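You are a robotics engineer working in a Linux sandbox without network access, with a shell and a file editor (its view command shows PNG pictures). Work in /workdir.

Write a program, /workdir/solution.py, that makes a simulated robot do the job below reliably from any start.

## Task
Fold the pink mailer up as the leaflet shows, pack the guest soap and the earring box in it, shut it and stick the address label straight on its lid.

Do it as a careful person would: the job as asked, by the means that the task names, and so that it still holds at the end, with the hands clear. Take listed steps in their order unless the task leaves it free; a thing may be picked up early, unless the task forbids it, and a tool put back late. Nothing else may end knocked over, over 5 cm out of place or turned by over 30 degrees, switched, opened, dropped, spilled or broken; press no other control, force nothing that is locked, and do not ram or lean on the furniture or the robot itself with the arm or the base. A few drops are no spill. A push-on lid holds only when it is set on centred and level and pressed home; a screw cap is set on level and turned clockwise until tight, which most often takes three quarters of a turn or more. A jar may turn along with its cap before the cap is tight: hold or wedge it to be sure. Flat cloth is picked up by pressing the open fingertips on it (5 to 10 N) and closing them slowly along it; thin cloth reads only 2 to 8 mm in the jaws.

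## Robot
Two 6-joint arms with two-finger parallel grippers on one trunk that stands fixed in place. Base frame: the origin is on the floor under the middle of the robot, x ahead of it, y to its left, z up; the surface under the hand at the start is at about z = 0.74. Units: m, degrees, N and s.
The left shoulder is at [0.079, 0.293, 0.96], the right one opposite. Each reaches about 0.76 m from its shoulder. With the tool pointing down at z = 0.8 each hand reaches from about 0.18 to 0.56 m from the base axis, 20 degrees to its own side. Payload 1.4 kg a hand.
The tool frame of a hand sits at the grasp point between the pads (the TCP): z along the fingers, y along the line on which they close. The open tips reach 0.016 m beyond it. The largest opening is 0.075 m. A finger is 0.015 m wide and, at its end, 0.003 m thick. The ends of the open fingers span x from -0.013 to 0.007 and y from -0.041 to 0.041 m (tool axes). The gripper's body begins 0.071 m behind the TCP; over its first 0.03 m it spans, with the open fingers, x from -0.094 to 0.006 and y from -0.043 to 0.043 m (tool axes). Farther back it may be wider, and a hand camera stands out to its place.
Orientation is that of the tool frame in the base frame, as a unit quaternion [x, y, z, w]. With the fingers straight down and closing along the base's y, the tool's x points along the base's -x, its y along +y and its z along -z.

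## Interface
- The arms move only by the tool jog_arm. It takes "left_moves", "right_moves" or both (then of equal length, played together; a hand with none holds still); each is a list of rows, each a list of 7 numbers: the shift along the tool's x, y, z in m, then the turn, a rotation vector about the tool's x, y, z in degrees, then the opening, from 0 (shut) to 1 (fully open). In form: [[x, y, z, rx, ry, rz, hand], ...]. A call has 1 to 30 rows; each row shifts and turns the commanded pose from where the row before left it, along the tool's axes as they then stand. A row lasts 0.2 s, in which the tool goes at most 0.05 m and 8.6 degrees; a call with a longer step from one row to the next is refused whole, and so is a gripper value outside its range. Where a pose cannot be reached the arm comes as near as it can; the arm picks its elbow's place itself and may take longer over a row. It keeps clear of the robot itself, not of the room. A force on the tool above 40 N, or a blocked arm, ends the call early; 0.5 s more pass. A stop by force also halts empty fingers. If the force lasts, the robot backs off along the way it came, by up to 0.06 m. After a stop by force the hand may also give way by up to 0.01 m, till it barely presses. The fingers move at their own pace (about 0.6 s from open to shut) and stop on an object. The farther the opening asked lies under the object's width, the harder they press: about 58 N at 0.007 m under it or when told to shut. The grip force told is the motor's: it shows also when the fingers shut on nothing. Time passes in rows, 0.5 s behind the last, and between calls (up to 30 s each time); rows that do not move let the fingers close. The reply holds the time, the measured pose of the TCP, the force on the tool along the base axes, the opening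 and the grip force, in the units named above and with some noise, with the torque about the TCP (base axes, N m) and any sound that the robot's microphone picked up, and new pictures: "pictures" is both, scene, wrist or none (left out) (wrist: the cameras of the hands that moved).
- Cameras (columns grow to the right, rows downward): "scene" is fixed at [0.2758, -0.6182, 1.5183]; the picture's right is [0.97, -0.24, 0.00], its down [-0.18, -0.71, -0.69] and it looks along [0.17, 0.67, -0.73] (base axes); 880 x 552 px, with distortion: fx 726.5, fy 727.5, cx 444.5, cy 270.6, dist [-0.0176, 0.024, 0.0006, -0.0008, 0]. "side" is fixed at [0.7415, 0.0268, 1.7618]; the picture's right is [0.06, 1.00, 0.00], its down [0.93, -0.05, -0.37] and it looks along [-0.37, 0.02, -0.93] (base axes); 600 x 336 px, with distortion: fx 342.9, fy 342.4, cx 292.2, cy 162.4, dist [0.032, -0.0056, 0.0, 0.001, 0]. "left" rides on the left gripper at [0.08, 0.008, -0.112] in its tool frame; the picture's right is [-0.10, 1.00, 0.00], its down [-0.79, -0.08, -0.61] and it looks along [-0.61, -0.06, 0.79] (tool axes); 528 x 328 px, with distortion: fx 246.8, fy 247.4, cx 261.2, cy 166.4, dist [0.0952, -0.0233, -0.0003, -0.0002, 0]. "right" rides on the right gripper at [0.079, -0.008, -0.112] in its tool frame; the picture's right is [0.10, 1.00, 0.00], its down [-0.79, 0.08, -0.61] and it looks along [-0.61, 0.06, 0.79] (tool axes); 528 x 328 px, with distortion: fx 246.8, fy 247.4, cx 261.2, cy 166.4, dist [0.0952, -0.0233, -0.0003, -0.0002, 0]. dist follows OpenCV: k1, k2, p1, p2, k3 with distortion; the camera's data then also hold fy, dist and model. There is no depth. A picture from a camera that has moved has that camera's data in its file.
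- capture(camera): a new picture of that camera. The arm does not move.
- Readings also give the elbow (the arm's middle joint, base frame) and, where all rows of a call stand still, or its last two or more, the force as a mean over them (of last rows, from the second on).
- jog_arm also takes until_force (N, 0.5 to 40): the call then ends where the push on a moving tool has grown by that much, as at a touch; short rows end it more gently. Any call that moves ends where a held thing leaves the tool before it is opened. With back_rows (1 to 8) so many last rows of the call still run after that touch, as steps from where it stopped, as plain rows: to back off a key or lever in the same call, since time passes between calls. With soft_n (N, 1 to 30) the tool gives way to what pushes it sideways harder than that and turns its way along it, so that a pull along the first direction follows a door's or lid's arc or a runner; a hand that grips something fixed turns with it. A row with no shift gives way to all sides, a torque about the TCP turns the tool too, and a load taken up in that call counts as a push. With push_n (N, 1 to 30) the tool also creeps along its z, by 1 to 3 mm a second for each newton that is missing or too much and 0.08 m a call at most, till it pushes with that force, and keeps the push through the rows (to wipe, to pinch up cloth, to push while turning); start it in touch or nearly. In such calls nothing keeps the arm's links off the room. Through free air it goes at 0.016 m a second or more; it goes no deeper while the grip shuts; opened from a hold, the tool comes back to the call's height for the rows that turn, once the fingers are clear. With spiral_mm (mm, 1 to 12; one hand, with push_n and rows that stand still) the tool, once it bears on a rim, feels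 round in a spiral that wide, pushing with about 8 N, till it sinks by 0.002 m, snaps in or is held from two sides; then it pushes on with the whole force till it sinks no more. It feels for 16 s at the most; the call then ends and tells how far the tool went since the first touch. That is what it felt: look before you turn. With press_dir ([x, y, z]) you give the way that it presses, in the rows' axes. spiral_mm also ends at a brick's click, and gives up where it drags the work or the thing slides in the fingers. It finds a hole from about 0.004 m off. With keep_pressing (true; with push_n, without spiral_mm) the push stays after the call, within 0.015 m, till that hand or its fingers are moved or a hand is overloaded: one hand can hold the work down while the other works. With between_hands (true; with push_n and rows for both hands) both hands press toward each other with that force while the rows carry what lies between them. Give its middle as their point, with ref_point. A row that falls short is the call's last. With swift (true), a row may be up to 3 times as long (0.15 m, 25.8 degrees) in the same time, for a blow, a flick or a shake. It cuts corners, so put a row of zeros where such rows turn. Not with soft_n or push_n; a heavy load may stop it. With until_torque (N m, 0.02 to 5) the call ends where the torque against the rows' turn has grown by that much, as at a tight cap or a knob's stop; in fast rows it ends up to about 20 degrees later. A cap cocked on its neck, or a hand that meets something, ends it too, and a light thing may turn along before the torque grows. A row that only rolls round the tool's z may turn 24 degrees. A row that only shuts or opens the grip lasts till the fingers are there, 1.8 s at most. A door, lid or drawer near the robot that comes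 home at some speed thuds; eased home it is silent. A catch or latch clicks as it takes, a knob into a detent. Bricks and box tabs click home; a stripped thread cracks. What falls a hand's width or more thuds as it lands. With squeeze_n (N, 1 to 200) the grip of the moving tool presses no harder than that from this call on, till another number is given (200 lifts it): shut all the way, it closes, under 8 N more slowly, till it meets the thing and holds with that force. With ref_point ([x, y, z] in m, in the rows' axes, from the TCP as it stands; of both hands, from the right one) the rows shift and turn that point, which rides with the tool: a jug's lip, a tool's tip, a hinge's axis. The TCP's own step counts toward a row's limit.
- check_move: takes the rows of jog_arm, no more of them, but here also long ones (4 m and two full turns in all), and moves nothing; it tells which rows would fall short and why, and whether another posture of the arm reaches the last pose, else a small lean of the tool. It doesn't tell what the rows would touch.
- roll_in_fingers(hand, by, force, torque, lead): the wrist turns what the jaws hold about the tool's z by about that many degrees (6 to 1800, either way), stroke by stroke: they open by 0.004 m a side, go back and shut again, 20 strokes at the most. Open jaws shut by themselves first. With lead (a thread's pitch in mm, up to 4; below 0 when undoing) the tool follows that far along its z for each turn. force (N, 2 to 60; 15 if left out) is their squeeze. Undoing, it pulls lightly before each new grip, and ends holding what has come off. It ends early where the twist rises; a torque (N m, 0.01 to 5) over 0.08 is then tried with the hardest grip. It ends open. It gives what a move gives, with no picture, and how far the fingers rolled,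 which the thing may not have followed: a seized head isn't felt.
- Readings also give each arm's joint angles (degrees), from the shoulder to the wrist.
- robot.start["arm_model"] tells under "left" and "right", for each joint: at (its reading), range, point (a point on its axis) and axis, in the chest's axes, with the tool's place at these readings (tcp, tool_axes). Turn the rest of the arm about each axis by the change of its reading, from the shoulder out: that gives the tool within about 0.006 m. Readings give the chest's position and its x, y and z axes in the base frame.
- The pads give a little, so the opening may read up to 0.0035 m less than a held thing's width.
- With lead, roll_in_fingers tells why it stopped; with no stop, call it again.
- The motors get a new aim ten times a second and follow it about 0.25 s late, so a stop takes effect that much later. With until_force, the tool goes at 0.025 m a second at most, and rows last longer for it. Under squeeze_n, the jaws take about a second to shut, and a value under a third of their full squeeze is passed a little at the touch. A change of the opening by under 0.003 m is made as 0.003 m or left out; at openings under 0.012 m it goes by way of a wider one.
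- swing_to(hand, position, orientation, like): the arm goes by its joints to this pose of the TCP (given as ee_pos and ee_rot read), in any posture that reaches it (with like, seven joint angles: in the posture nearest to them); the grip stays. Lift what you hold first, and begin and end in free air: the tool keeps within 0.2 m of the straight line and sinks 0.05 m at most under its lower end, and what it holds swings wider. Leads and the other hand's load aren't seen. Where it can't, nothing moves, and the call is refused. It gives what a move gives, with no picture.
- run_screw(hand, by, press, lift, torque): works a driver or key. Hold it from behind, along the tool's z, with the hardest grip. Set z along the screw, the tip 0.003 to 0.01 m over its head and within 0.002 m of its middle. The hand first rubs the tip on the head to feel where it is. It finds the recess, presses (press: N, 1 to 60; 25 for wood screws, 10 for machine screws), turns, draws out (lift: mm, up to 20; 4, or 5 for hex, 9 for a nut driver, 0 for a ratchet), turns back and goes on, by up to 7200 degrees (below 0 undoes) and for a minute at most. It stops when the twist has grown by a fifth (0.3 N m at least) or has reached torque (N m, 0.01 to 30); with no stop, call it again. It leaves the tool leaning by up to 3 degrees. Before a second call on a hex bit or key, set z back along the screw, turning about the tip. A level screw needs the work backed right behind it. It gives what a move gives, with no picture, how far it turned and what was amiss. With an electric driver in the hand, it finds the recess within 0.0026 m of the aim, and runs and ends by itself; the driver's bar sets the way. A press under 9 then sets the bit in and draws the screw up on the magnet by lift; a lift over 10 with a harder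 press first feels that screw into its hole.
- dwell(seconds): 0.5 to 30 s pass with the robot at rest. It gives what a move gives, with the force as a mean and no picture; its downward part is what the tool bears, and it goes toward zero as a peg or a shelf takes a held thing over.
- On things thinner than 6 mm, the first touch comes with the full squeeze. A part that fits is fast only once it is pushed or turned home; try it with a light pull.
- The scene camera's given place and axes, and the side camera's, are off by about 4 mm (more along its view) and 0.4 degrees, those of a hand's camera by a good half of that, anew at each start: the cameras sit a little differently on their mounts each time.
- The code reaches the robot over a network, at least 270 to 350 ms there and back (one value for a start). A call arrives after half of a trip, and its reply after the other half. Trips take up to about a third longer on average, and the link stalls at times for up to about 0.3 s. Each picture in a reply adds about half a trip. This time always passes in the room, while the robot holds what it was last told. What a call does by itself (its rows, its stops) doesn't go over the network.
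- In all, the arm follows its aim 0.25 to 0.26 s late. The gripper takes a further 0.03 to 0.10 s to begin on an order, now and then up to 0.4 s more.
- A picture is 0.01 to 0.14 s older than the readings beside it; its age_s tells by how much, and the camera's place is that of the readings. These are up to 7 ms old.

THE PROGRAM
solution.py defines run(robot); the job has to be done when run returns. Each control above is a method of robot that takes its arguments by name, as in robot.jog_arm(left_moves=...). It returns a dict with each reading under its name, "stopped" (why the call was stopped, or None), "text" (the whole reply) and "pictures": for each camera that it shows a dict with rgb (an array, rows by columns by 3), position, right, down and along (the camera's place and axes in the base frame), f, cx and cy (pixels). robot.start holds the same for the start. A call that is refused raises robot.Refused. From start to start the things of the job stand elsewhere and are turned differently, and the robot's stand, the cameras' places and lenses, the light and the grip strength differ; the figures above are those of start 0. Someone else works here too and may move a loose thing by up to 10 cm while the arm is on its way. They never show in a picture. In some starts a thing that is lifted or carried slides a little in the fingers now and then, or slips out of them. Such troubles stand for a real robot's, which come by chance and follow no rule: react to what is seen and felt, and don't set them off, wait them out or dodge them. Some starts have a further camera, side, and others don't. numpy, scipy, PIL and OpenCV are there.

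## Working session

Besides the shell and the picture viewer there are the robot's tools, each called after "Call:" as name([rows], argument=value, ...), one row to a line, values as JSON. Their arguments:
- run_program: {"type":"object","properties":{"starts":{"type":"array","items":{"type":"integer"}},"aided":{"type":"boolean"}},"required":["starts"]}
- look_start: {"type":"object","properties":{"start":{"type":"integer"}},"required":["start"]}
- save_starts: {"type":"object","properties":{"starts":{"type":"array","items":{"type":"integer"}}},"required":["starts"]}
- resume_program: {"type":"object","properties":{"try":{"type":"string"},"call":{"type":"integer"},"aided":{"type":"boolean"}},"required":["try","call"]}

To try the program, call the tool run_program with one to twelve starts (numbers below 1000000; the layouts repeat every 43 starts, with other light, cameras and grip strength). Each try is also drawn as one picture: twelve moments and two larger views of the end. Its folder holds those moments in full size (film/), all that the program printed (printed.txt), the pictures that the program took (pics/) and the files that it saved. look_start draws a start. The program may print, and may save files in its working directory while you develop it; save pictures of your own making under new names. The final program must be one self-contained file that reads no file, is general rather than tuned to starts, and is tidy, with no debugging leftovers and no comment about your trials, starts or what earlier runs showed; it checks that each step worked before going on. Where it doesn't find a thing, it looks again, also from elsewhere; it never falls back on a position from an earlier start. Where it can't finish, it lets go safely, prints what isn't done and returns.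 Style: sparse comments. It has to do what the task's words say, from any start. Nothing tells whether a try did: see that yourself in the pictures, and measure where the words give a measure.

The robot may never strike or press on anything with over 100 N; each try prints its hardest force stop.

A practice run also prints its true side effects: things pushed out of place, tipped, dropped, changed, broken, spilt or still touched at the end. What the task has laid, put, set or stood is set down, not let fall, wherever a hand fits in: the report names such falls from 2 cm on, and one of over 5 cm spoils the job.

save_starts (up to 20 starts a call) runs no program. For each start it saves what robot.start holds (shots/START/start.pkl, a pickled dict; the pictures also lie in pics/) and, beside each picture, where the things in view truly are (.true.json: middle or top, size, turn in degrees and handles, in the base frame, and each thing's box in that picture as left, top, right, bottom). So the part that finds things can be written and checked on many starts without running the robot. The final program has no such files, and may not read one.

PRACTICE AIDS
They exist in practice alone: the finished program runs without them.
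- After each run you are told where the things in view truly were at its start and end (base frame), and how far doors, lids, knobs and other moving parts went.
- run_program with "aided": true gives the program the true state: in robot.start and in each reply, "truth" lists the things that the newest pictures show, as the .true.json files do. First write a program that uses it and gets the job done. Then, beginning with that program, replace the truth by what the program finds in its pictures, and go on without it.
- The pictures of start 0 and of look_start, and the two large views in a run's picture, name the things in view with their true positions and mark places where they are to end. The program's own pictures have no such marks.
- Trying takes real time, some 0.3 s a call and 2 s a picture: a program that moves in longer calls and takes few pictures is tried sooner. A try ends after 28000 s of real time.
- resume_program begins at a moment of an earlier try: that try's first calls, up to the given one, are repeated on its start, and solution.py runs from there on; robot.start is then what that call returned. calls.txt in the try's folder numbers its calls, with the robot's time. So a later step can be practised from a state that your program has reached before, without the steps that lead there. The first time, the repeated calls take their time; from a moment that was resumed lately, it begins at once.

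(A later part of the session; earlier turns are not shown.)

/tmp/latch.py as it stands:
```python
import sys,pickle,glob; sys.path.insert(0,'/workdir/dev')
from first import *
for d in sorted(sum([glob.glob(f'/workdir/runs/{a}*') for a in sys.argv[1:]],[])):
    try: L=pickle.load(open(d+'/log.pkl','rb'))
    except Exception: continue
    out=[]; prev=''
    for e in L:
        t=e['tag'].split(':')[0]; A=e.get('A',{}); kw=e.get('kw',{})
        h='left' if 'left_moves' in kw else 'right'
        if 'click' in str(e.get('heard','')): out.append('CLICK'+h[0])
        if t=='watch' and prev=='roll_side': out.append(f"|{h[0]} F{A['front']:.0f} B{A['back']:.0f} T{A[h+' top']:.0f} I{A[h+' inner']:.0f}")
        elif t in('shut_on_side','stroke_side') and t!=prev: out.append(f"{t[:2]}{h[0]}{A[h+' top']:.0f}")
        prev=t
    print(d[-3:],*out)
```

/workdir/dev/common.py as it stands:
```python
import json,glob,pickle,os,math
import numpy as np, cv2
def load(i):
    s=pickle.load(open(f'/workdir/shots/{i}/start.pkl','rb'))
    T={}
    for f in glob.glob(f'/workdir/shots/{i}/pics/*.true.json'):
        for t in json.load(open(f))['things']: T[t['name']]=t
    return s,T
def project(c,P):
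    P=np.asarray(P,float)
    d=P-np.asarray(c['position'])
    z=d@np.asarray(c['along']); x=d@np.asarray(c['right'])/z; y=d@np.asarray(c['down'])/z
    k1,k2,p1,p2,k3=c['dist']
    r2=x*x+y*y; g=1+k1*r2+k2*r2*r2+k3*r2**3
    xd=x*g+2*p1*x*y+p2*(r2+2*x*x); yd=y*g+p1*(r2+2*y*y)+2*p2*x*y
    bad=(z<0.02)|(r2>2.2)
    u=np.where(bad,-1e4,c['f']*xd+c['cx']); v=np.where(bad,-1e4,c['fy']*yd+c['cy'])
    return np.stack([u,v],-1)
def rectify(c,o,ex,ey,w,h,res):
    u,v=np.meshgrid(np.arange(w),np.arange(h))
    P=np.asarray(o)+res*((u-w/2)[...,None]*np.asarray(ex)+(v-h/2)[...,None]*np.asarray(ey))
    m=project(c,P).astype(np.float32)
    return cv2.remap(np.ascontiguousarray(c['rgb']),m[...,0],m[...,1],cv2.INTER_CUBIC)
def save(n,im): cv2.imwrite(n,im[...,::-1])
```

```bash
cd /workdir; sed -n 345,706p dev/job.py; sed -n 1250,1354p dev/job.py
```

```text
        self.run(stroke.wait(1))
        stroke.touched(0)
        stroke.to(crease.point(-length, 0), force=push * crease.inward - 7 * Z, rows=2)
        stroke.to(force=push * crease.inward - Z, rows=5)
        self.brace(pin, stroke)
        return stroke

    def brace(self, pin, stroke, share=0.6):
        """Lets the pinning hand lean against the stroke's push, row by row."""
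        for force in stroke.forces[len(pin.path):]:
            pin.to(force=pin.force * Z - share * force * (1, 1, 0), rows=1, step=200)

    def lag(self, stroke, pin, ahead):
        """How far the fingertip, measured from the pinning one, lags behind its goal."""
        return (stroke.p - stroke.reached() - pin.p + pin.reached()) @ ahead

    def chase(self, stroke, pin, most, within=6):
        for _ in range(3):
            ahead = unit(stroke.force * (1, 1, 0))
            lag = self.lag(stroke, pin, ahead)
            force = stroke.force + 0.25 * lag * ahead
            if lag < within or np.linalg.norm(stroke.force[:2]) > most - 0.5:
                return
            force[:2] *= min(1, most / np.linalg.norm(force[:2]))
            self.brace(pin, stroke.to(force=force, rows=2).wait(1), 0.8)
            self.run(stroke, pin)

    def carry(self, stroke, pin, crease, R, keys):
        """Takes a flap through the keys: angle, radius less its length, tilt, opening, thrust along it, push across it."""
        for angle, short, tilt, gap, thrust, push in keys:
            force = push * crease.along(angle + 90) - thrust * crease.along(angle)
            stroke.to(crease.arc(angle, crease.length - short) - Z, crease.tilted(R, tilt), gap, force, step=18)
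        self.brace(pin, stroke)

    def let_up(self, stroke, pin, crease, start=155):
        for angle in range(start, 60, -20):
            stroke.to(crease.arc(angle, crease.length - 8), step=20)
        stroke.to(crease.arc(70, crease.length + 25), step=20)
        self.brace(pin, stroke)
        self.run(stroke, pin)

    def fold_back_ear(self, hand, thrust=10):
        s = SIDE[hand]
        crease = Crease((s * 90, 76), -s * X, 49)
        R = self.stance(hand, crease, Y, 3, (30, 50, 0), (60, 5, 20))
        pin = self.pin(OTHER[hand], (-s * 46, 82), 20, lean=30)
        self.watch(pin, self.aside(hand))
        pin.stay()
        pin.touched(CARD)
        if self.angles[hand + " back ear"] < 12:
            stroke = self.catch(hand, crease, R, pin)
            self.carry(stroke, pin, crease, R, [(angle, 0, 4, OPEN, share * thrust, 1)
                                                for angle, share in ((8, 0.8), (20, 1), (35, 1), (50, 0.8))])
            self.carry(stroke, pin, crease, R, ((68, 0, 6, 55, 5, 2), (88, 4, 12, 35, 3, 2)))
        else:
            stroke = Stroke(self, hand, crease.tilted(R, 20), -crease.inward, 35).arrive(crease.point(-58, 4), 70)
            self.carry(stroke, pin, crease, R, [(angle, short, 20, 35, 0, 1) for angle, short in ((4, 4), (20, 7), (45, 10), (68, 10), (88, 10))])
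        self.run(stroke, pin)
        self.carry(stroke, pin, crease, R, [(angle, 10, 20, 25, 0, push) for angle, push in ((108, 2), (130, 3), (150, 3), (171, 7))])
        self.run(stroke, pin)
        self.angles[hand + " back ear"] = 90
        self.let_up(stroke, pin, crease)

    def crease_back(self, hand):
        """Bends the back wall up once, so that the base rocks off the table when that wall is pressed down."""
        stroke, lean = self.take_back_ear(hand, 0, (34, 31), 0)
        self.haul(self.work, stroke)
        turn = 62 - lean
        self.turn_back(stroke, turn)
        self.run(stroke)
        self.turn_back(stroke, -0.55 * turn, 3)
        self.angles.update(base=18, back=0)
        self.run(stroke.to(gap=36).wait(1).by(vec(0, -15, 55), step=25))

    def scoop(self, hand, crease, R, u, z, tilt=29):
        """Slides one open finger down past a raised edge at (u, z) and in under it."""
        slope, low = sin(tilt) / cos(tilt), np.clip(z / 3.4, 8, 16)
        stroke = Stroke(self, hand, crease.tilted(R, tilt), -crease.inward, OPEN)
        stroke.arrive(crease.point(u - 12 - 10 * slope, z + 10), 125)
        stroke.to(crease.point(u - 9 + (z - low) * slope, low), step=15)
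        return stroke.to(crease.point(u + 3 + (z - low) * slope, low))

    def fold_front(self, hand):
        """Gets a finger under the front wall while the base is rocked up, then folds the wall right over."""
        s = SIDE[hand]
        crease, R = Crease((s * 40, -51.5), Y, 60.5), upright(-s * X, 26)
        on_base = lambda: self.pin(OTHER[hand], (-s * 30, 21), 22, 50, lean=33, tilt=-4, heading=35, above=26)
        raised = self.angles["front"] > 25
        pin = on_base() if raised else self.pin(OTHER[hand], (-s * 25, 84), 12, lean=32, tilt=-4, heading=30, above=28)
        self.rock(not raised)
        self.watch(pin, self.aside(hand))
        pin.stay()
        _, y, z = at(self.in_panel("front"), (0, -112, 0))
        stroke = self.scoop(hand, crease, R, y + 51.5, min(z, 60))
        self.run(stroke)
        if not raised:
            pin = on_base()
            self.rock(False)
            self.angles["front"] = 12
            self.watch(pin, unsure=["front"])
            pin.stay()
        self.carry(stroke, pin, crease, R, (
            (34, 16, 28, OPEN, 0, 4), (56, 14, 28, 65, 0, 5), (76, 14, 24, 50, 0, 6),
            (94, 13, 21, 38, 0, 6), (112, 13, 21, 30, 0, 6)))
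        self.run(stroke, pin)
        self.chase(stroke, pin, 10)
        self.angles["front"] = 95
        self.locate("front")
        if self.angles["front"] < 70:
            raise Trouble("the front wall did not come up")
        pin.stay()
        self.carry(stroke, pin, crease, R, ((134, 10, 21, 25, 0, 7), (143, 10, 21, 25, 0, 11)))
        self.run(stroke.wait(1), pin.to(force=-19 * Z, rows=2))
        # A crease sets the more, the farther and the longer it is bent.
        for force in (20, 27, 33, 37):
            self.run(stroke.rebase().to(force=force * crease.along(240), rows=3).wait(2))
            _, y, z = stroke.reached()
            bend = 180 - np.degrees(np.arctan2(z - CARD, y + 51.5))
            if bend > 148.5 + 3 * (self.attempt and raised) or np.linalg.norm(self.reply[hand + "_contact_force"]) > 23:
                break
        self.reply = self.robot.dwell(seconds=float(np.interp(bend, (150, 154, 158, 163), (28, 18, 9, 4))))
        ears = np.interp(bend, (148, 163), (-12, -44))
        self.angles.update({"front": 87, "left front ear": ears, "right front ear": ears})
        self.let_up(stroke, pin, crease, 135)

    def crease_side(self, hand):
        """Gets a finger under the end of a side flap while the base is rocked up, and bends the flap up."""
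        s = SIDE[hand]
        self.rock(True)
        self.watch(self.pin(OTHER[hand], (-s * 30, 84), 14, 110, lean=18, tilt=-3, heading=10, above=30), self.aside(hand))
        base, flap = self.in_panel("base"), Crease((s * 93.3, -30), -s * X, 128)
        _, y, z = at(base, flap.origin)
        crease = Crease((s * 93.3, y), -s * X, 128)
        depth = self.intrusion(at(self.M, [(s * 295, y, 0) for y in (-30, 0, 30)])).max()
        lean, tilt = (10, 20) if depth > -16 else (3, 29)
        R = self.stance(hand, crease, rot(s * Z * 25 * (depth > 0 or self.attempt % 2)) @ Y, lean, (-130, 8, tilt))
        stroke = self.scoop(hand, crease, R, -128, z + 128 * sin(self.angles[hand + " wall"]), tilt)
        for angle, radius in ((2, 112), (14, 110), (28, 110), (42, 110), (55, 110), (67, 110), (78, 110)):
            stroke.to(at(base, flap.arc(angle, radius)), force=1.5 * flap.along(angle + 90), step=22)
        self.run(stroke)
        self.angles[hand + " wall"] = 34
        self.run(stroke.to(at(base, flap.arc(56, 116)), step=25).to(at(base, flap.arc(46, 160)), step=22))

    def fold_front_ear(self, hand):
        s = SIDE[hand]
        if self.angles[OTHER[hand] + " front ear"] > 45:
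            pin = self.pin(OTHER[hand], (-s * 48, 20), 17, lean=27, above=22)
        else:
            # The fingers' taper keeps the wall from leaning in, where its ear would catch on the side flap.
            pin = self.pin(OTHER[hand], (-s * 55, 12), 0, lean=32, tilt=0, above=30, down=False)
            pin.to((-s * 55, 12, 10), step=10).to((-s * 55, -34, 10)).to((-s * 55, -34, CARD)).to(force=-17 * Z, rows=2)
        self.rock(False)
        self.watch(pin, self.aside(hand))
        lean = max(0.0, 58 * cos(self.angles["front"]))
        key = lambda x, y, z, tilt, gap: ((s * x, y, z), rot(X * tilt) @ upright(-s * X, 28), gap)
        first = lambda tilt: key(120, -97 - lean, 17, tilt, 0)
        tilt = next((tilt for tilt in (12, 8, 4) if self.reaches(hand, placed(self.M, *first(tilt)[:2]), room=9, margin=0)), 1)
        way = [first(tilt), key(128, -78, 16, tilt + 2, 0), key(134, -56, 16, 12 + tilt / 2, 0), key(130, -36, 17, 18, 0),
               key(118, -22, 22, 14, 42 + lean), key(97, -16, 26, 6, 42 + lean / 2), key(75, -22, 28, 0, 35),
               key(62, -34, 28, 0, 22)]
        stroke = Stroke(self, hand, way[0][1], Y).arrive(way[0][0])
        for k in way[1:]:
            stroke.to(*k)
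        self.run(stroke)
        # The pinch turns the mailer a little, so the pinning fingertip has to be able to slip.
        pin.stay()
        self.run(stroke.wait(1).to(*key(58, -48, 28, 0, 4)).wait(1), pin.to(force=-8 * Z))
        self.angles[hand + " front ear"] = 92
        for p, R, gap in way[:3:-1]:
            stroke.to(p, R, gap + 3, step=18)
        pin.stay()
        self.run(stroke.by(Z * 65, step=30), pin.to(force=-14 * Z, rows=2))

    def take_back_ear(self, hand, angle, spot, lean):
        """Pinches a back ear at a spot (along the wall, off the wall) while the back wall stands at that angle."""
        p = at(panel_poses({"back": angle})["back"], (SIDE[hand] * 88.5, 51.5 + spot[0], spot[1]))
        while lean < 20 and not self.reaches(hand, *(placed(M, p + 40 * Z, upright(Y, lean)) for M in (self.M, self.work))):
            lean += 2
        stroke = Stroke(self, hand, upright(Y, lean), gap=36).arrive(p, 115)
        self.run(stroke.to(gap=0).wait(1), squeeze_n=200)
        return stroke, lean

    def astray(self, goal, shift, turn):
        d = inv(self.M) @ goal
        return np.linalg.norm(d[:2, 3]) > shift or abs(yaw_of(d)) > turn

    def haul(self, goal, *strokes):
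        """Slides the mailer to the goal by what the strokes' fingers hold."""
        for _ in range(2):
            if self.astray(goal, 10, 3):
                T = inv(self.M) @ goal
                for stroke in strokes:
                    stroke.to(at(T, stroke.p), T[:3, :3] @ stroke.R, force=-2 * Z, step=14).wait(1)
                self.M = goal
                self.watch(*strokes)
                for stroke in strokes:
                    stroke.rebase(True)

    def square(self):
        hand = "right" if self.angles["right back ear"] > 70 else "left"
        stroke, _ = self.take_back_ear(hand, self.angles["back"], (34, 31), 0)
        self.haul(self.work, stroke)
        self.run(stroke.to(gap=36).wait(1).by(vec(0, -10, 55), step=25))

    def turn_back(self, stroke, by, steps=10, force=3):
        T = about(vec(0, 51.5, CARD / 2), X * by / steps)
        for _ in range(steps):
            stroke.to(at(T, stroke.p), T[:3, :3] @ stroke.R, force=-force * Z)

    def trim_back(self, stroke):
        """Leaves the lid leaning back a little, so that its wings stay clear of the side flaps."""
        for _ in range(4):
            lack = 85.5 - self.angles["back"] - np.clip(self.angles["lid"], -2, 5)
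            if abs(lack) < 1.3:
                return
            self.turn_back(stroke, np.clip(1.2 * lack, -8, 15), 2, 14)
            self.angles["back"] += np.clip(lack, -6, 12)
            self.watch(stroke.wait(1))

    def raise_back(self, hand):
        """Turns the back wall up by its ears, hand over hand; this hand ends holding it down."""
        angle = self.angles["back"] * (self.angles["back"] > 28)
        first, lean = self.take_back_ear(OTHER[hand], angle, (34, 31), 0)
        if not angle:
            self.haul(self.work, first)
        turn = max(0, 56 - lean - angle)
        self.turn_back(first, turn)
        self.angles.update(base=0, back=angle + turn)
        self.watch(first, unsure=["back"])
        second, _ = self.take_back_ear(hand, self.angles["back"], (38, 27), 4)
        self.haul(self.place_for(*ROLLING), first.rebase(True), second)
        self.run(first.to(gap=36).wait(1).by(vec(0, -12, 50), step=25))
        self.turn_back(second, 91 - self.angles["back"])
        self.angles["back"] = 86
        self.watch(second.to(force=-14 * Z, rows=2), self.aside(OTHER[hand]), unsure=["back", "lid"])
        if self.angles["back"] < 84:
            self.turn_back(second, min(20, 93 - self.angles["back"]))
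            self.angles["back"] = 86
        self.watch(second.to(force=-16 * Z, rows=2).wait(1))
        return second

    def trim_front(self, hold):
        """Nudges the front wall upright, so that its ears leave room for the side walls' tops."""
        for force in (1.5, 3, 3, 5):
            stroke = Stroke(self, "left", rot(X * 24) @ upright(X, 25)).arrive((-40, -78, 46), 80)
            self.run(stroke.to((-40, -53, 46), force=force * Y, step=7).wait(2))
            self.watch(stroke.to((-40, -80, 52), step=10).by(vec(-40, 0, 50), step=25))
            if self.angles["front"] > 86:
                return
            if self.angles["front"] < 83 and self.angles["back"] > 76:
                # The fingers that hold the back wall may stand in a front ear's way.
                self.turn_back(hold.rebase(True), -8, 2, 14)
                self.angles["back"] -= 6
                self.watch(hold.wait(1))

    def roll_side(self, hand):
        """Scoops a side flap up and turns its inner wall over the ears, down into the box."""
        s = SIDE[hand]
        crease, R = Crease((s * 93.3, 18), -s * X, 61), upright(Y, 48)
        low, self.clicks = np.clip(self.angles[hand + " wall"] - 9, 4, 40), 0
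        stroke = Stroke(self, hand, crease.tilted(R, 42), crease.inward).arrive(crease.arc(low, 146), 125)
        self.run(stroke.to(crease.arc(low, 112)))
        for angle, radius, gap in ((25, 110, 0), (40, 110, 0), (54, 108, 10), (68, 103, 30), (82, 98, 50), (94, 95, 62)):
            if angle > low:
                stroke.to(crease.arc(angle, radius), gap=gap, step=16)
        self.run(stroke.to(crease.point(24, 92), gap=70).to(crease.point(40, 78), crease.tilted(R, 40), 70))
        for u, z, tilt, gap in ((50, 57, 24, 63), (49, 36, 10, 56), (40, 25, 2, 46), (29, 22, 0, 35)):
            stroke.to(crease.point(u, z), crease.tilted(R, tilt), gap)
        self.run(stroke, squeeze_n=200)
        self.angles.update(zip(side_creases(hand), (89, 84, 94)))
        self.watch(stroke.to(crease.point(21, 21) - 4 * Y, upright(Y, 44), 25, rows=2).wait(1), unsure=[hand + " wall"])
        if self.angles[hand + " wall"] < 72 and not self.clicks:
            raise Trouble("a side wall did not come up")
        stroke.p, stroke.finger = stroke.p + s * X * stroke.gap / 2, 0
        return stroke

    def side_bend(self, hand):
        return sum(self.angles[name] for name in side_creases(hand))

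    def astride_side(self, hand):
        """Sets the fingers astride a side, rolling it first unless it already hangs in the box."""
        if self.angles[hand + " wall"] < 60 or self.side_bend(hand) < 215:
            return self.roll_side(hand)
        s, self.clicks = SIDE[hand], 0
        stroke = Stroke(self, hand, upright(Y, 44), gap=62).arrive((s * 90, 0, 85), 125)
        self.run(stroke.to((s * 90, 14, 45)).to((s * 88, 14, 21), gap=25).wait(1))
        return stroke

    def shut_on_side(self, stroke, squeeze, force=4):
        stroke.gap = 0
        stroke.to(stroke.p * (0, 1, 1) + SIDE[stroke.hand] * 90 * X).wait(2)
        self.run(stroke.to(force=-force * Z, rows=2).wait(2), squeeze_n=squeeze)
        if self.width(stroke.hand) > 12 and not self.clicks:
            self.run(stroke.to(force=3 * Z, rows=2).wait(3).to(force=-force * Z, rows=2).wait(1), squeeze_n=200)
        return self.clicks

    def stroke_side(self, stroke, squeeze, roll):
        """Strokes down with a light pinch, which draws the inner wall along till its tab clicks home."""
        s = SIDE[stroke.hand]
        self.run(stroke.to(rows=2).wait(2), squeeze_n=squeeze)
        R = rot(-s * roll * Y) @ stroke.R
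        for force in (1.1 * squeeze, 1.1 * squeeze + 5):
            stroke.by(-5 * Z, R=R, force=-force * Z, moment=-s * Y * 0.04 * squeeze * (roll > 0), rows=4)
            self.run(stroke.wait(1))
        stroke.rebase(True).R = rot(s * roll * Y) @ stroke.R
        self.run(stroke.to(force=-10 * Z, rows=2).wait(2), squeeze_n=200)
        return self.clicks

    def lock_side(self, stroke, roll=0):
        """Pinches the two walls of a side together and strokes down, till the tab clicks into its slot."""
        pinch, squeeze = ((14, 4), 14) if roll else ((200, 10), 10)
        if self.shut_on_side(stroke, *pinch) or stroke.hand in self.locked or self.stroke_side(stroke, squeeze, roll):
            self.locked.add(stroke.hand)

    def relock_side(self, stroke, roll=0):
        if stroke.hand not in self.locked:
            self.clicks = 0
            stroke.to(rows=1).to(gap=21).wait(2).to((SIDE[stroke.hand] * 87, 14, 32 if roll else 21), upright(Y, 44), step=8)
            self.run(stroke.wait(1))
            self.lock_side(stroke, roll)

    def let_go(self, stroke, gap=30):
        stroke.to(rows=1).to(gap=gap).wait(1).by(vec(0, -16, 75), step=25)
        self.run(stroke.by(vec(SIDE[stroke.hand] * 30, -10, 45), step=25) if gap > 50 else stroke)

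    def first_side(self):
        hold = self.raise_back("right")
        self.trim_back(hold.rebase(True))
        self.trim_front(hold)
        self.trim_back(hold.rebase(True))
        stroke = self.roll_side("left")
        self.lock_side(stroke)
        for turn, roll in ((0, 0), (2, 7), (-5, 0), (4, 0)):
            if not self.locked:
                self.turn_back(hold, turn, 2, 16)
                self.run(hold.wait(1))
                self.relock_side(stroke, roll)
        self.let_go(hold)
        return stroke

    def build_walls(self):
        hand = max(HANDS, key=self.side_bend)
        if self.side_bend(hand) < 215 or self.angles["back"] < 78:
            first = self.first_side()
        else:
            first = self.astride_side(hand)
            self.lock_side(first)
            self.haul(self.place_for(*ROLLING), first.rebase(True))
        self.locate()
        second = self.astride_side(OTHER[first.hand])
        self.lock_side(second)
        for roll, stroke in itertools.product((0, 7, 0), (second, first)):
            self.relock_side(stroke, roll)
        self.locate()
        if len(self.locked) == 2:
            self.haul(self.place_for(*CLOSING), first.rebase(True), second.rebase(True))
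        for stroke in sorted((first, second), key=lambda stroke: stroke.hand in self.locked):
            self.let_go(stroke, 24 if stroke.hand in self.locked else 70)

    def in_panel(self, name):
        return panel_poses(self.angles)[name]

        if score < 0.72 and best[1] is None:
            raise Trouble(f"the {name} is not to be found")
        return best[1]

    def until(self, done, step, *args, creases=(), tries=3):
        """Repeats a step, which may bend these creases, till it is seen to have worked."""
        why = "it did not take"
        for self.attempt in range(tries):
            if done():
                return
            cramped = False
            try:
                step(*args)
            except Trouble as trouble:
                why, cramped = self.note(trouble), isinstance(trouble, Unreachable) or "would meet" in str(trouble)
            self.clear(*creases)
            if cramped and step != self.bring_blank and self.label_axes is None:
                self.recentre()
        if not done():
            raise Trouble(f"{step.__name__.replace('_', ' ')} failed: {why}")

    def recentre(self):
        """Brings the mailer to its place, and with every further try nearer to the middle of both arms' reach."""
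        self.work = blend(self.work, flat_pose(410, 10, -92), 0.25 * bool(self.attempt))
        if self.walled:
            self.keep_near(self.work, 10, 3, self.bring_box, self.work, tries=1)
        elif max(self.angles[hand + " back ear"] for hand in HANDS) < 70:
            self.keep_near(self.work, 10, 3, self.bring_blank, tries=1)
        elif max(map(self.side_bend, HANDS)) < 215:
            self.keep_near(self.work, 10, 3, self.square, tries=1)

    def crease(self, name, angle, step, *args, also=(), tries=4):
        self.until(lambda: self.angles[name] > angle, step, *args, creases=[name, *also], tries=tries)

    def keep_near(self, goal, shift, turn, step, *args, tries=3):
        """Brings the mailer back if it has strayed; the work goes on even where that does not quite succeed."""
        for _ in range(tries):
            if self.astray(goal, shift, turn):
                try:
                    step(*args)
                except Trouble as trouble:
                    self.note(trouble)
                self.clear()

    def prepare(self):
        for tries_left in (2, 1, 0):
            self.find_blank()
            if self.calibrate():
                break
            if not tries_left:
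                raise Trouble("the blank is not to be seen")
            self.run(*(self.away(hand) for hand in HANDS))
        self.survey()
        self.clear()

    def arrange(self):
        self.work = self.place_for(*CREASING)
        ready = lambda: not self.astray(self.work, 28, 10) and all(self.berth(P, [self.work]) > 50 for P in self.things.values())
        self.until(ready, self.bring_blank, tries=12)

    def make_creases(self):
        for hand in HANDS[::-1]:
            self.crease(hand + " back ear", 70, self.fold_back_ear, hand)
            self.keep_near(self.work, 35, 12, self.square)
        self.until(lambda: self.angles["base"] + self.angles["back"] > 9, self.crease_back, "right", creases=["base", "back"])
        self.crease("front", 83, self.fold_front, "left", also=["left front ear", "right front ear"])
        self.keep_near(self.work, 25, 7, self.square)
        for hand in HANDS:
            self.crease(hand + " front ear", 68, self.fold_front_ear, hand)
        self.keep_near(self.work, 25, 7, self.square)
        for hand in HANDS:
            self.crease(hand + " wall", 15, self.crease_side, hand)

    def make_walls(self):
        try:
            self.until(lambda: len(self.locked) == 2, self.build_walls, creases=side_creases(*HANDS) + ["lid"])
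        except Trouble:
            if any(self.angles[hand + " wall"] < 82 or self.side_bend(hand) < 245 for hand in HANDS):
                raise
            self.doubts.append("a side wall's tab was not heard to click home")
        self.walled, self.loose = True, {"lid"}
        self.angles.update({name: 90 for name in NAMES if name in ("front", "back") or "ear" in name}, base=0)
        self.angles.update(zip(side_creases(*HANDS), (90, 81, 99) * 2))
        self.work = self.place_for(*CLOSING)

    def keep_box(self):
        self.keep_near(self.work, 28, 9, self.bring_box, self.work)

    def fill(self):
        self.keep_box()
        for name in list(self.things):
            self.until(lambda: self.packed(name), self.pack, name, tries=4)
            del self.things[name]

    def shut(self):
        self.crease("tuck", 52, self.fold_tuck, also=["lid", "left wing", "right wing"], tries=5)
        self.until(lambda: not self.open_wings(), self.fold_wings, creases=["lid", *LID_FLAPS])
        self.angles.update({"left wing": 100, "right wing": 100})
        self.loose = {"lid", "tuck"}
        home = lambda: self.pressed and self.lid_angle() > 83 and not (self.propped and self.attempt < 7)
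        self.until(home, self.close_lid, creases=["lid", "tuck"], tries=10)
        if self.propped:
            self.doubts.append("the lid may rest on what is packed")
        self.loose = {"lid"}
```

```bash
cd /workdir; python3 /tmp/latch.py 074 072 069 076; cat dev/first.py; cat dev/harness.py
```

```text
348 |l F90 B86 T99 I60 shl76 stl69 CLICKl |r F88 B87 T99 I59 shr69 str69 CLICKr
349 |l F91 B84 T91 I69 shl70 stl70 CLICKl |r F90 B86 T98 I63 shr70 str70 CLICKr
350 |l F92 B87 T80 I81 shl69 stl69 shl76 stl76 shl78 stl77 shl77 stl77 CLICKl shl80 |r F90 B88 T99 I60 shr71 str71 CLICKr
351 |l F89 B86 T98 I62 shl69 stl69 CLICKl |r F88 B88 T97 I64 shr71 str71 CLICKr
354 |l F90 B86 T98 I62 shl79 stl74 shl68 stl68 CLICKl |r F90 B87 T98 I61 shr69 str70 CLICKr
355 |l F89 B87 T98 I59 shl77 stl70 CLICKl |r F89 B88 T99 I60 shr71 str72 CLICKr
356 |l F88 B88 T98 I60 shl76 stl70 CLICKl |r F88 B89 T99 I60 shr70 str70 CLICKr
357 |l F91 B88 T97 I64 shl70 stl70 CLICKl |r F91 B89 T99 I60 shr81 str74 shr70 str70 CLICKr
358 |l F85 B85 T96 I62 shl69 stl69 CLICKl |r F88 B86 T99 I59 shr70 str71 CLICKr
361 |l F91 B85 T97 I63 shl70 stl70 CLICKl |r F91 B87 T99 I60 shr70 str70 CLICKr
363 |l F88 B87 T98 I59 shl78 stl73 shl69 stl69 CLICKl |r F88 B88 T87 I73 shr69 str69 CLICKr
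365 |l F88 B85 T96 I62 shl75 stl70 CLICKl |r F88 B86 T90 I70 shr69 str69 CLICKr
345 |l F91 B88 T98 I62 shl70 stl70 CLICKl |r F91 B89 T99 I60 shr70 str71 CLICKr
346 |l F87 B88 T98 I61 shl69 stl70 CLICKl |r F88 B89 T99 I60 shr83 str79 shr79 str79 CLICKr
352 |l F92 B86 T87 I74 shl69 stl69 CLICKl |r F91 B87 T97 I63 shr70 str71 CLICKr
366 |l F88 B86 T98 I60 shl69 stl69 CLICKl |r F88 B87 T98 I63 shr70 str70 CLICKr
367 |l F87 B86 T90 I70 shl69 stl69 CLICKl |r F88 B87 T99 I60 shr70 str70 CLICKr
368 |l F89 B87 T99 I59 shl69 stl69 CLICKl |r F88 B87 T98 I61 shr70 str71 CLICKr
369 |l F91 B88 T99 I60 shl69 stl69 shl68 stl69 CLICKl |r F91 B88 T98 I62 shr70 str70 CLICKr
370 |l F88 B86 T98 I59 shl79 stl74 shl69 stl69 CLICKl |r F88 B87 T99 I60 shr69 str69 CLICKr
372 |l F89 B88 T99 I59 shl84 stl77 shl70 stl70 CLICKl |r F88 B88 T99 I60 shr70 str70 CLICKr
373 |l F90 B86 T99 I60 shl69 stl69 CLICKl |r F90 B88 T99 I59 shr70 str70 CLICKr
375 |l F89 B85 T96 I62 shl69 stl69 CLICKl |r F88 B86 T99 I60 shr70 str70 CLICKr
399 |l F88 B87 T99 I60 shl71 stl71 CLICKl |r F88 B88 T99 I60 shr70 str70 CLICKr
419 |l F88 B88 T98 I61 shl70 stl70 CLICKl |r F89 B88 T97 I64 shr69 str69 CLICKr
420 |l F90 B87 T99 I60 shl76 stl69 CLICKl |r F90 B88 T99 I60 shr70 str70 CLICKr
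422 |l F91 B85 T96 I61 shl69 stl69 CLICKl |r F91 B87 T99 I60 shr70 str70 CLICKr
423 |l F89 B86 T98 I58 shl69 stl69 CLICKl |r F89 B87 T96 I65 shr68 str68 CLICKr
424 |l F91 B89 T92 I66 shl69 stl70 CLICKl |r F91 B89 T91 I72 shr69 str69 CLICKr
425 |l F89 B86 T99 I58 shl79 stl75 shl68 stl68 CLICKl |r F88 B86 T98 I60 shr76 str70 CLICKr
426 |l F91 B87 T84 I76 shl69 stl69 CLICKl |r F91 B87 T99 I59 shr69 str70 CLICKr
427 |l F90 B88 T99 I60 shl77 stl70 CLICKl |r F90 B88 T99 I61 shr80 str70 CLICKr
429 |l F89 B87 T98 I61 shl78 stl70 CLICKl |r F89 B87 T99 I60 shr70 str70 CLICKr
431 |l F93 B88 T79 I82 shl69 stl69 CLICKl |r F91 B88 T99 I60 shr78 str70 shr78 str79 CLICKr
438 |l F93 B87 T88 I74 shl69 stl69 CLICKl |r F91 B88 T98 I61 shr71 str72 CLICKr
444 |l F90 B86 T98 I59 shl80 stl76 shl68 stl69 CLICKl |r F89 B87 T99 I60 shr69 str69 CLICKr
"dev top level: dry runs, and hybrid runs in which vision is logged against the truth"
import job,warnings; warnings.simplefilter("ignore")
from job import *
from harness import *
RNG=np.random.default_rng(int(os.environ['PERTURB'])*1000+int(sys.argv[1])) if os.environ.get('PERTURB') else None
fake=lambda j:isinstance(j.robot.rb,Fake)
TRUE={'label':'address label'}
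def true_state(t,A):
    c=1000*np.array(t['centre']); A=dict(A)
    rock=t['tilt'] if t['tilt']>2 and c[2]>743.5 else 0; A['base']=rock
    if 'back' in A: A['back']-=rock
    return flat_pose(c[0],c[1],t['yaw'])@pose((0,-51.5*(1-cos(rock)),0)),A
class Dev:
    bias=np.eye(4); HELP=True
    def note(j,e):
        j.robot.say('TROUBLE',str(e)[:110],[f'{x.name}:{x.lineno}' for x in traceback.extract_tb(e.__traceback__)][1:5]); return e
    def truth(j,n):
        n=TRUE.get(n,n); t=j.robot.O.get(n) or common.load(startno()%43)[1][n]
        return j.bias@flat_pose(1000*t['centre'][0],1000*t['centre'][1],t['yaw'])@pose(R=rot(Z*90*(n=='guest soap')))
    def calibrate(j):
        ok=super().calibrate()
        if fake(j):
            if RNG:
                for h in HANDS: j.arms[h].error=RNG.normal(0,1,6)*(0.7,0.7,0.7,3,1.5,2)
            return True
        t=j.robot.fresh.get('pink mailer')
        if t: j.bias=j.M@inv(true_state(t,{})[0]); j.robot.say('   calibrated',ok,'bias',offset(inv(true_state(t,{})[0])@j.M)[[0,1,2,5]],*[j.arms[h].error for h in HANDS])
        return ok
    def locate(j,*unsure,free=False):
        if fake(j):
            j.loose|=set(unsure)
            if RNG and free and j.work is not None:
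                moved=not np.allclose(j.M,getattr(j,'lastM',j.M)); d=RNG.normal(0,1,3)*((9,9,3) if moved else (3.5,3.5,1.3))
                j.lastM=j.M=j.M@flat_pose(*d)@pose(-TABLE*Z)
            return
        before=dict(j.angles); t0=time.process_time(); err=None
        j.share=0
        try: j.share=super().locate(*unsure,free=free)
        except Trouble as e: err=e
        p=j.robot; t=p.fresh.get('pink mailer'); out=f"   see{'F' if free else ''} {j.share:.2f} {time.process_time()-t0:.1f}s"
        A=truth_of({'truth':p.fresh.values()})[1]
        if t:
            M,A=true_state(t,A); M=j.bias@M; d=offset(inv(M)@j.M)[[0,1,5]]; out+=f' {np.round(d).astype(int)}'
            if j.HELP and (np.hypot(*d[:2])>9 or abs(d[2])>5): j.M=M; out+=' HELPED'; err=None
        else: A.pop('back',0)
        for n,a in A.items():
            e=j.angles[n]-a
            if abs(e)>(4 if n in('back','lid','front') else 8):
                out+=f" {short(n) if n!='base' else 'R'}:{j.angles[n]:.0f}/{a:.0f}"
                if j.HELP and abs(e)>20 and (n in unsure or free and n in j.loose) and n!='base' and 'top' not in n and 'inner' not in n: j.angles[n]=a; out+='HELPED'
        p.say(out); p.sights.append(dict(n=p.n,before=before,unsure=unsure,free=free,M=j.M,angles=dict(j.angles)))
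        if err: raise err
    def seek(j,name,views,guess=None):
        if fake(j): return j.truth(name)
        return super().seek(name,views,guess)
    def inside(j,name):
        d=(inv(j.M)@(j.things[name] if fake(j) else j.truth(name)))[:2,3]; true=tuple(d) if (abs(d)<(70,36)).all() else None
        if fake(j): return true
        r=super().inside(name)
        if j.HELP and (bool(r)!=bool(true) or r and np.linalg.norm(d-r)>9): j.robot.say('   inside HELPED',r,true); j.things[name]=turned_like(j.truth(name),j.M,name); return true
        return r
    def label_miss(j,R,h):
        if fake(j): return np.zeros(3)
        got=[]; of=View.fit
        def fit(v,*a): r=of(v,*a); got.append(r); return r
        View.fit=fit
        try: r=super().label_miss(R,h)
        finally: View.fit=of
        j.robot.say('   label miss',r,h,got[-1][2].sum()); return r
    def label_fit(j):
        if fake(j): return (0,0,0)
        r=super().label_fit(); j.robot.say('   label fit',r and np.array(r),'true',offset(inv(j.M@LABEL_PLACE)@turned_like(j.truth('label'),j.M,'label'))[[0,1,5]]); return r
def spy(j):
    old=job.find_block
    def find(views,kind,size,base,centre,half,*a):
        if fake(j): return 0.9,(j.feeder if kind=='label' else j.things[kind])
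        s,P=old(views,kind,size,base,centre,half,*a); T=j.truth(kind)
        j.robot.say(f'   find {kind.split()[-1]} {s:.2f}',np.round(offset(inv(T)@turned_like(P,T,kind))[[0,1,5]]).astype(int)); return s,P
    job.find_block=find
def faked(cls):
    "in dry runs the ops are taken to work"
    cls.sight=lambda *a,**k:True; cls.balance=lambda *a:0; cls.look=lambda j,h:View(j.robot.start['pictures']['scene'])
    cls.on_feeder=lambda *a:0; cls.holds=lambda *a:1; cls.chase=lambda *a:0; cls.lag=lambda *a:0
    Stroke.rebase=lambda s,t=0:s; Stroke.stay=lambda s:0; Stroke.touched=lambda s,h:0; Stroke.reached=lambda s:s.p
    def wide(n,w):
        old=getattr(cls,n)
        def g(j,*a):
            j.width=lambda h:w(*a)
            try: return old(j,*a)
            finally: j.__dict__.pop('width',None)
        g.__name__=n; setattr(cls,n,g)
    wide('put',lambda n,*a:SIZES[n][0]); wide('fold_wing',lambda *a:6); wide('shut_lid',lambda *a:30)
    ot=cls.take_label
    def tl(j,*R):
        Stroke.reached=lambda s:s.p+12*Z*(s.force[2]>8)
        try: return ot(j,*R)
        finally: Stroke.reached=lambda s:s.p
    cls.take_label=tl
    op=cls.pin_wall
    def pw(j,h):
        Stroke.reached=lambda s:s.p+5*Z
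        try: return op(j,h)
        finally: Stroke.reached=lambda s:s.p
    cls.pin_wall=pw
    oh=cls.haul
    def haul(j,g,*S):
        keep=[(s.p,s.R) for s in S]; oh(j,g,*S)
        for s,k in zip(S,keep): s.p,s.R=k
    cls.haul=haul
    ol=cls.lock_side
    def lock(j,st,*a): ol(j,st,*a); j.locked.add(st.hand)
    cls.lock_side=lock
    of=cls.fold_front
    def ff(j,h): of(j,h); j.angles.update(base=15,back=0)
    ff.__name__='fold_front'; cls.fold_front=ff
STAGES=['prepare','arrange','make_creases','make_walls','fill','shut','label']
def script(j,frm=0,to=7):
    if fake(j) and not hasattr(type(j),'isfaked'): faked(type(j)); type(j).isfaked=1
    spy(j)
    fails=0
    for n in STAGES[frm:to]:
        j.robot.force=n in getattr(j,'FORCE',())
        while True:
            try:
                if fails and j.feeder is not None: j.clear(*j.loose)
                getattr(j,n)(); break
            except Trouble as e:
                j.note(e); j.robot.say('## FAILED',n); fails+=1
                if fails>1: return j.give_up()
        j.robot.say('##','labelled' if n=='label' else n,f"{j.reply['clock']:.0f}s",j.M[:2,3],round(yaw_of(j.M)),*([j.edge,j.leaflet[:2,3]] if n=='prepare' else [j.work[:2,3]] if n=='arrange' else []))
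"dev only: logging proxy, offline stand-in, clearance model"
import sys,os,time,pickle,glob,traceback; sys.path.insert(0,'/workdir/dev')
from core import *
import common
np.set_printoptions(suppress=True,precision=1,linewidth=220)
AB={'front wall':'front','back wall':'back','lid':'lid','tuck flap':'tuck'}
for h in HANDS:
    for a,b in (('front ear','front ear'),('back ear','back ear'),('lid wing','wing'),('outer wall','wall'),('wall top','top'),('inner wall','inner')): AB[f'{h} {a}']=f'{h} {b}'
short=lambda n:(''.join(w[0] for w in n.split()).upper()+('g' if 'wing' in n else '')) if ' ' in n else n[0].upper()
def startno():
    m=re.search(r'start(\d+)',os.getcwd()); return int(m.group(1)) if m else 20
def truth_of(r):
    A={};M=None;O={}
    for t in r.get('truth') or []:
        n=t['name']
        if n=='pink mailer': M=t
        elif n.startswith('pink mailer ') and 'now' in t: A[AB.get(n[12:],n[12:])]=t['now']
        else: O[n]=t
    return M,A,O
def capsules(arm,q,gap):
    T,P,ax=arm.chain(q); C=[]; g=gap/2
    t=lambda *p:at(T,p)
    for s in (1,-1):
        C+=[('tip',t(-1,s*(g+2),12),t(-8,s*(g+4),-12),4),('finger',t(-8,s*(g+5),-15),t(-15,s*(g+10),-62),13),('finger',t(-18,s*(g+4),-15),t(-62,s*(g+8),-66),10)]
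        C+=[('body',t(-16,s*24,-93),t(-72,s*24,-93),24)]
    C+=[('cam',t(80,0,-112),t(88,0,-124),20),('stalk',t(0,0,-125),t(80,0,-122),8),('motor',t(-43,0,-115),P[5],33),('j5',P[5],P[4],36),('j4',P[4],P[3],38),('fore',P[3],P[2],36),('upper',P[2],P[1],40)]
    return C
def segd(a,b,c,d):
    s=np.linspace(0,1,12)[:,None]; P=a+(b-a)*s; e=d-c; u=np.clip((P-c)@e/(e@e+1e-9),0,1); return np.linalg.norm(P-c-u[:,None]*e,axis=1).min()
def clearance(arms,q,gap):
    L,R=[capsules(arms[h],q[h],gap[h]) for h in HANDS]
    A,B=[np.array([[c[1],c[2]] for c in C]) for C in (L,R)]; ra,rb=[np.array([c[3] for c in C]) for C in (L,R)]
    P=A[:,None,:1]+(A[:,None,1:]-A[:,None,:1])*np.linspace(0,1,12)[:,None]; c=B[None,:,:1]; e=B[None,:,1:]-c
    u=np.clip(((P-c)*e).sum(-1,keepdims=True)/((e*e).sum(-1,keepdims=True)+1e-9),0,1); D=np.linalg.norm(P-c-u*e,axis=-1).min(-1)-ra[:,None]-rb
    lk=np.array([c[0] in('j4','j5','fore','motor') for c in L]); D=D-10*(lk[:,None]&lk)
    i,k=np.unravel_index(D.argmin(),D.shape); best=(round(D[i,k]),L[i][0],R[k][0])
    for h in HANDS: best=min(best,(round(arms[h].room(q[h]))+25,h,'BASE'))
    return best
def room_gap(arms,q,gap,j):
    best=(999,'','')
    if getattr(j,'feeder',None) is None or any(f.name=='take_label' for f in traceback.extract_stack()): return best
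    for h in HANDS:
        for n,a,b,r in capsules(arms[h],q[h],gap[h]):
            if h=='left' and n in('upper','fore'): continue
            P=a+(b-a)*np.linspace(0,1,8)[:,None]; Fp=at(inv(j.feeder),P); L=at(inv(j.leaflet),P)
            d=np.linalg.norm(np.maximum(abs(Fp-(0,41,0))-(60,68,75),0),axis=1).min()-r
            best=min(best,(round(d)+12,h+n,'FEEDER'))
            d=np.linalg.norm(np.maximum(np.c_[abs(L[:,0])-200,(0.35*L[:,2]-L[:,1])/1.06,L[:,2]-290],0),axis=1).min()-r
            best=min(best,(round(d)+12,h+n,'LEAF'))
    return best
class Proxy:
    def __init__(s,robot,n0=0):
        s.rb=robot; s.start=robot.start; s.Refused=robot.Refused; s.n=n0; s.log=[]; s.f=open('log.txt','w'); s.job=None; s.t0=time.time(); s.M=None; s.A={}; s.O=truth_of(robot.start)[2]; s.seen={}; s.last=robot.start; s.states={}; s.fresh={}; s.force=False; s.sights=[]
        s.log.append(dict(robot.start,n=n0,tag='start',M=None))
    def say(s,*a): print(*a,file=s.f,flush=True)
    def __getattr__(s,name):
        def call(**k):
            s.snap()
            strip=s.force and name=='jog_arm' and k.get('pictures')=='none'
            if strip: k['pictures']='wrist'
            r=getattr(s.rb,name)(**k); s.n+=1
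            if name!='capture': s.fresh={}
            s.fresh.update({t['name']:t for t in r.get('truth') or []})
            s.note(name,r,k); r=dict(r); r['pictures']={} if strip else dict(r.get('pictures') or {}); return r
        return call
    def snap(s):
        j=s.job
        if j is not None:
            try: s.states[s.n]=pickle.dumps({k:v for k,v in j.__dict__.items() if k not in('robot','reply')})
            except Exception as e: pass
    def note(s,name,r,k):
        st=[f for f in traceback.extract_stack() if not f.filename.endswith('harness.py') and f.name not in('play','move','<module>','run','<lambda>','view','_run_code','_run_module_code','run_path','_run_module_as_main')]
        tag=f'{st[-1].name}:{st[-1].lineno}' if st else ''
        if 'left_ee_pos' in r: s.last=r
        M,A,O=truth_of(r); s.A.update(A); j=s.job; out=[f"{s.n} {s.last['clock']:.0f}s {tag}"]; Mj=getattr(j,'M',None)
        if j is not None and Mj is not None and name!='capture':
            keep=j.reply; j.reply=s.last
            for h in HANDS:
                if h+'_moves' in k or name!='jog_arm':
                    out.append(f"{h[0]}{at(inv(Mj)@j.tool(h),TIP)} F{np.round(Mj[:3,:3].T@np.array(s.last[h+'_contact_force'])).astype(int)} w{j.width(h):.1f}")
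            j.reply=keep
        if M is not None and Mj is not None:
            d=inv(Mj)@flat_pose(1000*M['centre'][0],1000*M['centre'][1],M['yaw']); out.append(f"M({d[0,3]:.0f},{d[1,3]:.0f},{yaw_of(d):.0f}"+(f",t{M['tilt']})" if M['tilt'] else ')'))
        s.O.update(O)
        for n,t in O.items():
            if n in('guest soap','earring box','address label','label feeder') and Mj is not None:
                d=inv(Mj)@getattr(j,'bias',np.eye(4))@pose(1000*np.array(t['centre']),rot(Z*t['yaw'])); w=f"{n.split()[-1]}({d[0,3]:.0f},{d[1,3]:.0f},{d[2,3]:.0f},{yaw_of(d):.0f},t{t['tilt']})"
                key=(tuple(np.round(t['centre'],3)),round(t['yaw']),t['tilt'])
                if s.seen.setdefault(n,key)!=key: out.append(w); s.seen[n]=key
        out.append(' '.join(f"{short(n)}={v:.0f}" for n,v in sorted(A.items())))
        if r.get('stopped'): out.append('STOP '+r['stopped'][11:75])
        for key,v in r.items():
            if 'reach' in key or 'heard' in key or 'sound' in key or 'hits' in key or 'microphone' in key: out.append(f'!! {key[:22]}: {str(v)[:150]}')
        s.say(*out); s.log.append(dict({**s.last,'pictures':{}},**r,n=s.n,tag=tag,M=Mj,wall=time.time()-s.t0,kw=k,A=dict(s.A)))
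    def close(s):
        s.snap(); s.say('wall',round(time.time()-s.t0)); pickle.dump(s.log,open('log.pkl','wb')); pickle.dump(s.states,open('states.pkl','wb')); pickle.dump(s.sights,open('sights.pkl','wb'))
def runjob(robot,cls,script,resume=None):
    p=Proxy(robot,resume[1] if resume else 0)
    if resume:
        j=cls.__new__(cls); j.__dict__.update(pickle.loads(pickle.load(open(f'/workdir/runs/{resume[0]}/states.pkl','rb'))[resume[1]])); j.robot=p; j.reply=robot.start
        if 'left_ee_pos' not in j.reply: j.reply=p.last=[e for e in pickle.load(open(f'/workdir/runs/{resume[0]}/log.pkl','rb')) if e['n']==resume[1]][0]
    else: j=cls(p)
    p.job=j
    if isinstance(robot,Fake): robot.proxy=p
    try: script(j)
    except Exception:
        p.say(traceback.format_exc()[-900:])
        if isinstance(robot,Fake): traceback.print_exc()
    p.close()
class Fake:
    "arms follow the rows exactly; reports reach and arm-arm clearance"
    class Refused(Exception): pass
    worst=(999,); warn=24
    def __init__(s,start,resume=None):
        st,T=common.load(start%43); s.start=dict(st); s.pics=st['pictures']; rig=Rig(s); s.arms=rig.arms; s.T=dict(rig.aim); s.n=0
        if resume:
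            s.start=dict([e for e in pickle.load(open(f'/workdir/runs/{resume[0]}/log.pkl','rb')) if e['n']==resume[1]][0]); s.n=resume[1]
            S=pickle.loads(pickle.load(open(f'/workdir/runs/{resume[0]}/states.pkl','rb'))[resume[1]]); s.T=dict(S['aim']); s.arms=S['arms']
        s.r={k:v for k,v in s.start.items() if k.startswith(HANDS) and 'reach' not in k}; s.r.update(clock=0,pictures={},stopped=None); s.trace=[]
    def jog_arm(s,**k):
        r=dict(s.r); s.n+=1; n=max(len(k.get(h+'_moves',[])) for h in HANDS); q={h:np.array(r[h+'_joint angles'])[Arm.JOINTS] for h in HANDS}; worst=(999,); assert 0<n<=30
        for i in range(n):
            for h in HANDS:
                if h+'_moves' not in k: continue
                row=np.array(k[h+'_moves'][i]); assert np.linalg.norm(row[:3])<=0.05 and (np.linalg.norm(row[3:6])<=8.6),row
                s.T[h]=s.T[h]@nudge(row[:6]*[1000,1000,1000,1,1,1]); r[h+'_width']=row[6]*0.075
                try: q[h]=s.arms[h].joints_for(s.T[h],q[h],-0.3) if not s.arms[h].error.any() else s.arms[h].solve(s.T[h],q[h])
                except Unreachable: print('SHORT',s.n,i,h,q[h])
            gap={h:r[h+'_width']*1000 for h in HANDS}; worst=min(worst,clearance(s.arms,q,gap)+(i,),room_gap(s.arms,q,gap,getattr(getattr(s,'proxy',None),'job',None))+(i,)); s.trace.append((s.n,dict(q),gap))
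        s.worst=min(s.worst,worst)
        if worst[0]<s.warn: print("call",getattr(getattr(s,"proxy",None),"n",s.n-1)+1,'clearance',worst)
        for h in HANDS: r[h+'_joint angles']=np.insert(q[h],2,0); r[h+'_ee_pos']=s.T[h][:3,3]/1000; r[h+'_ee_rot']=Rotation.from_matrix(s.T[h][:3,:3]).as_quat()
        r['clock']+=0.2*n+0.9; s.r=r; return r
    def capture(s,camera): return {'pictures':{camera:s.pics.get(camera,s.pics['scene'])}}
    def dwell(s,seconds): return s.r
    def swing_to(s,**k): return s.r
```

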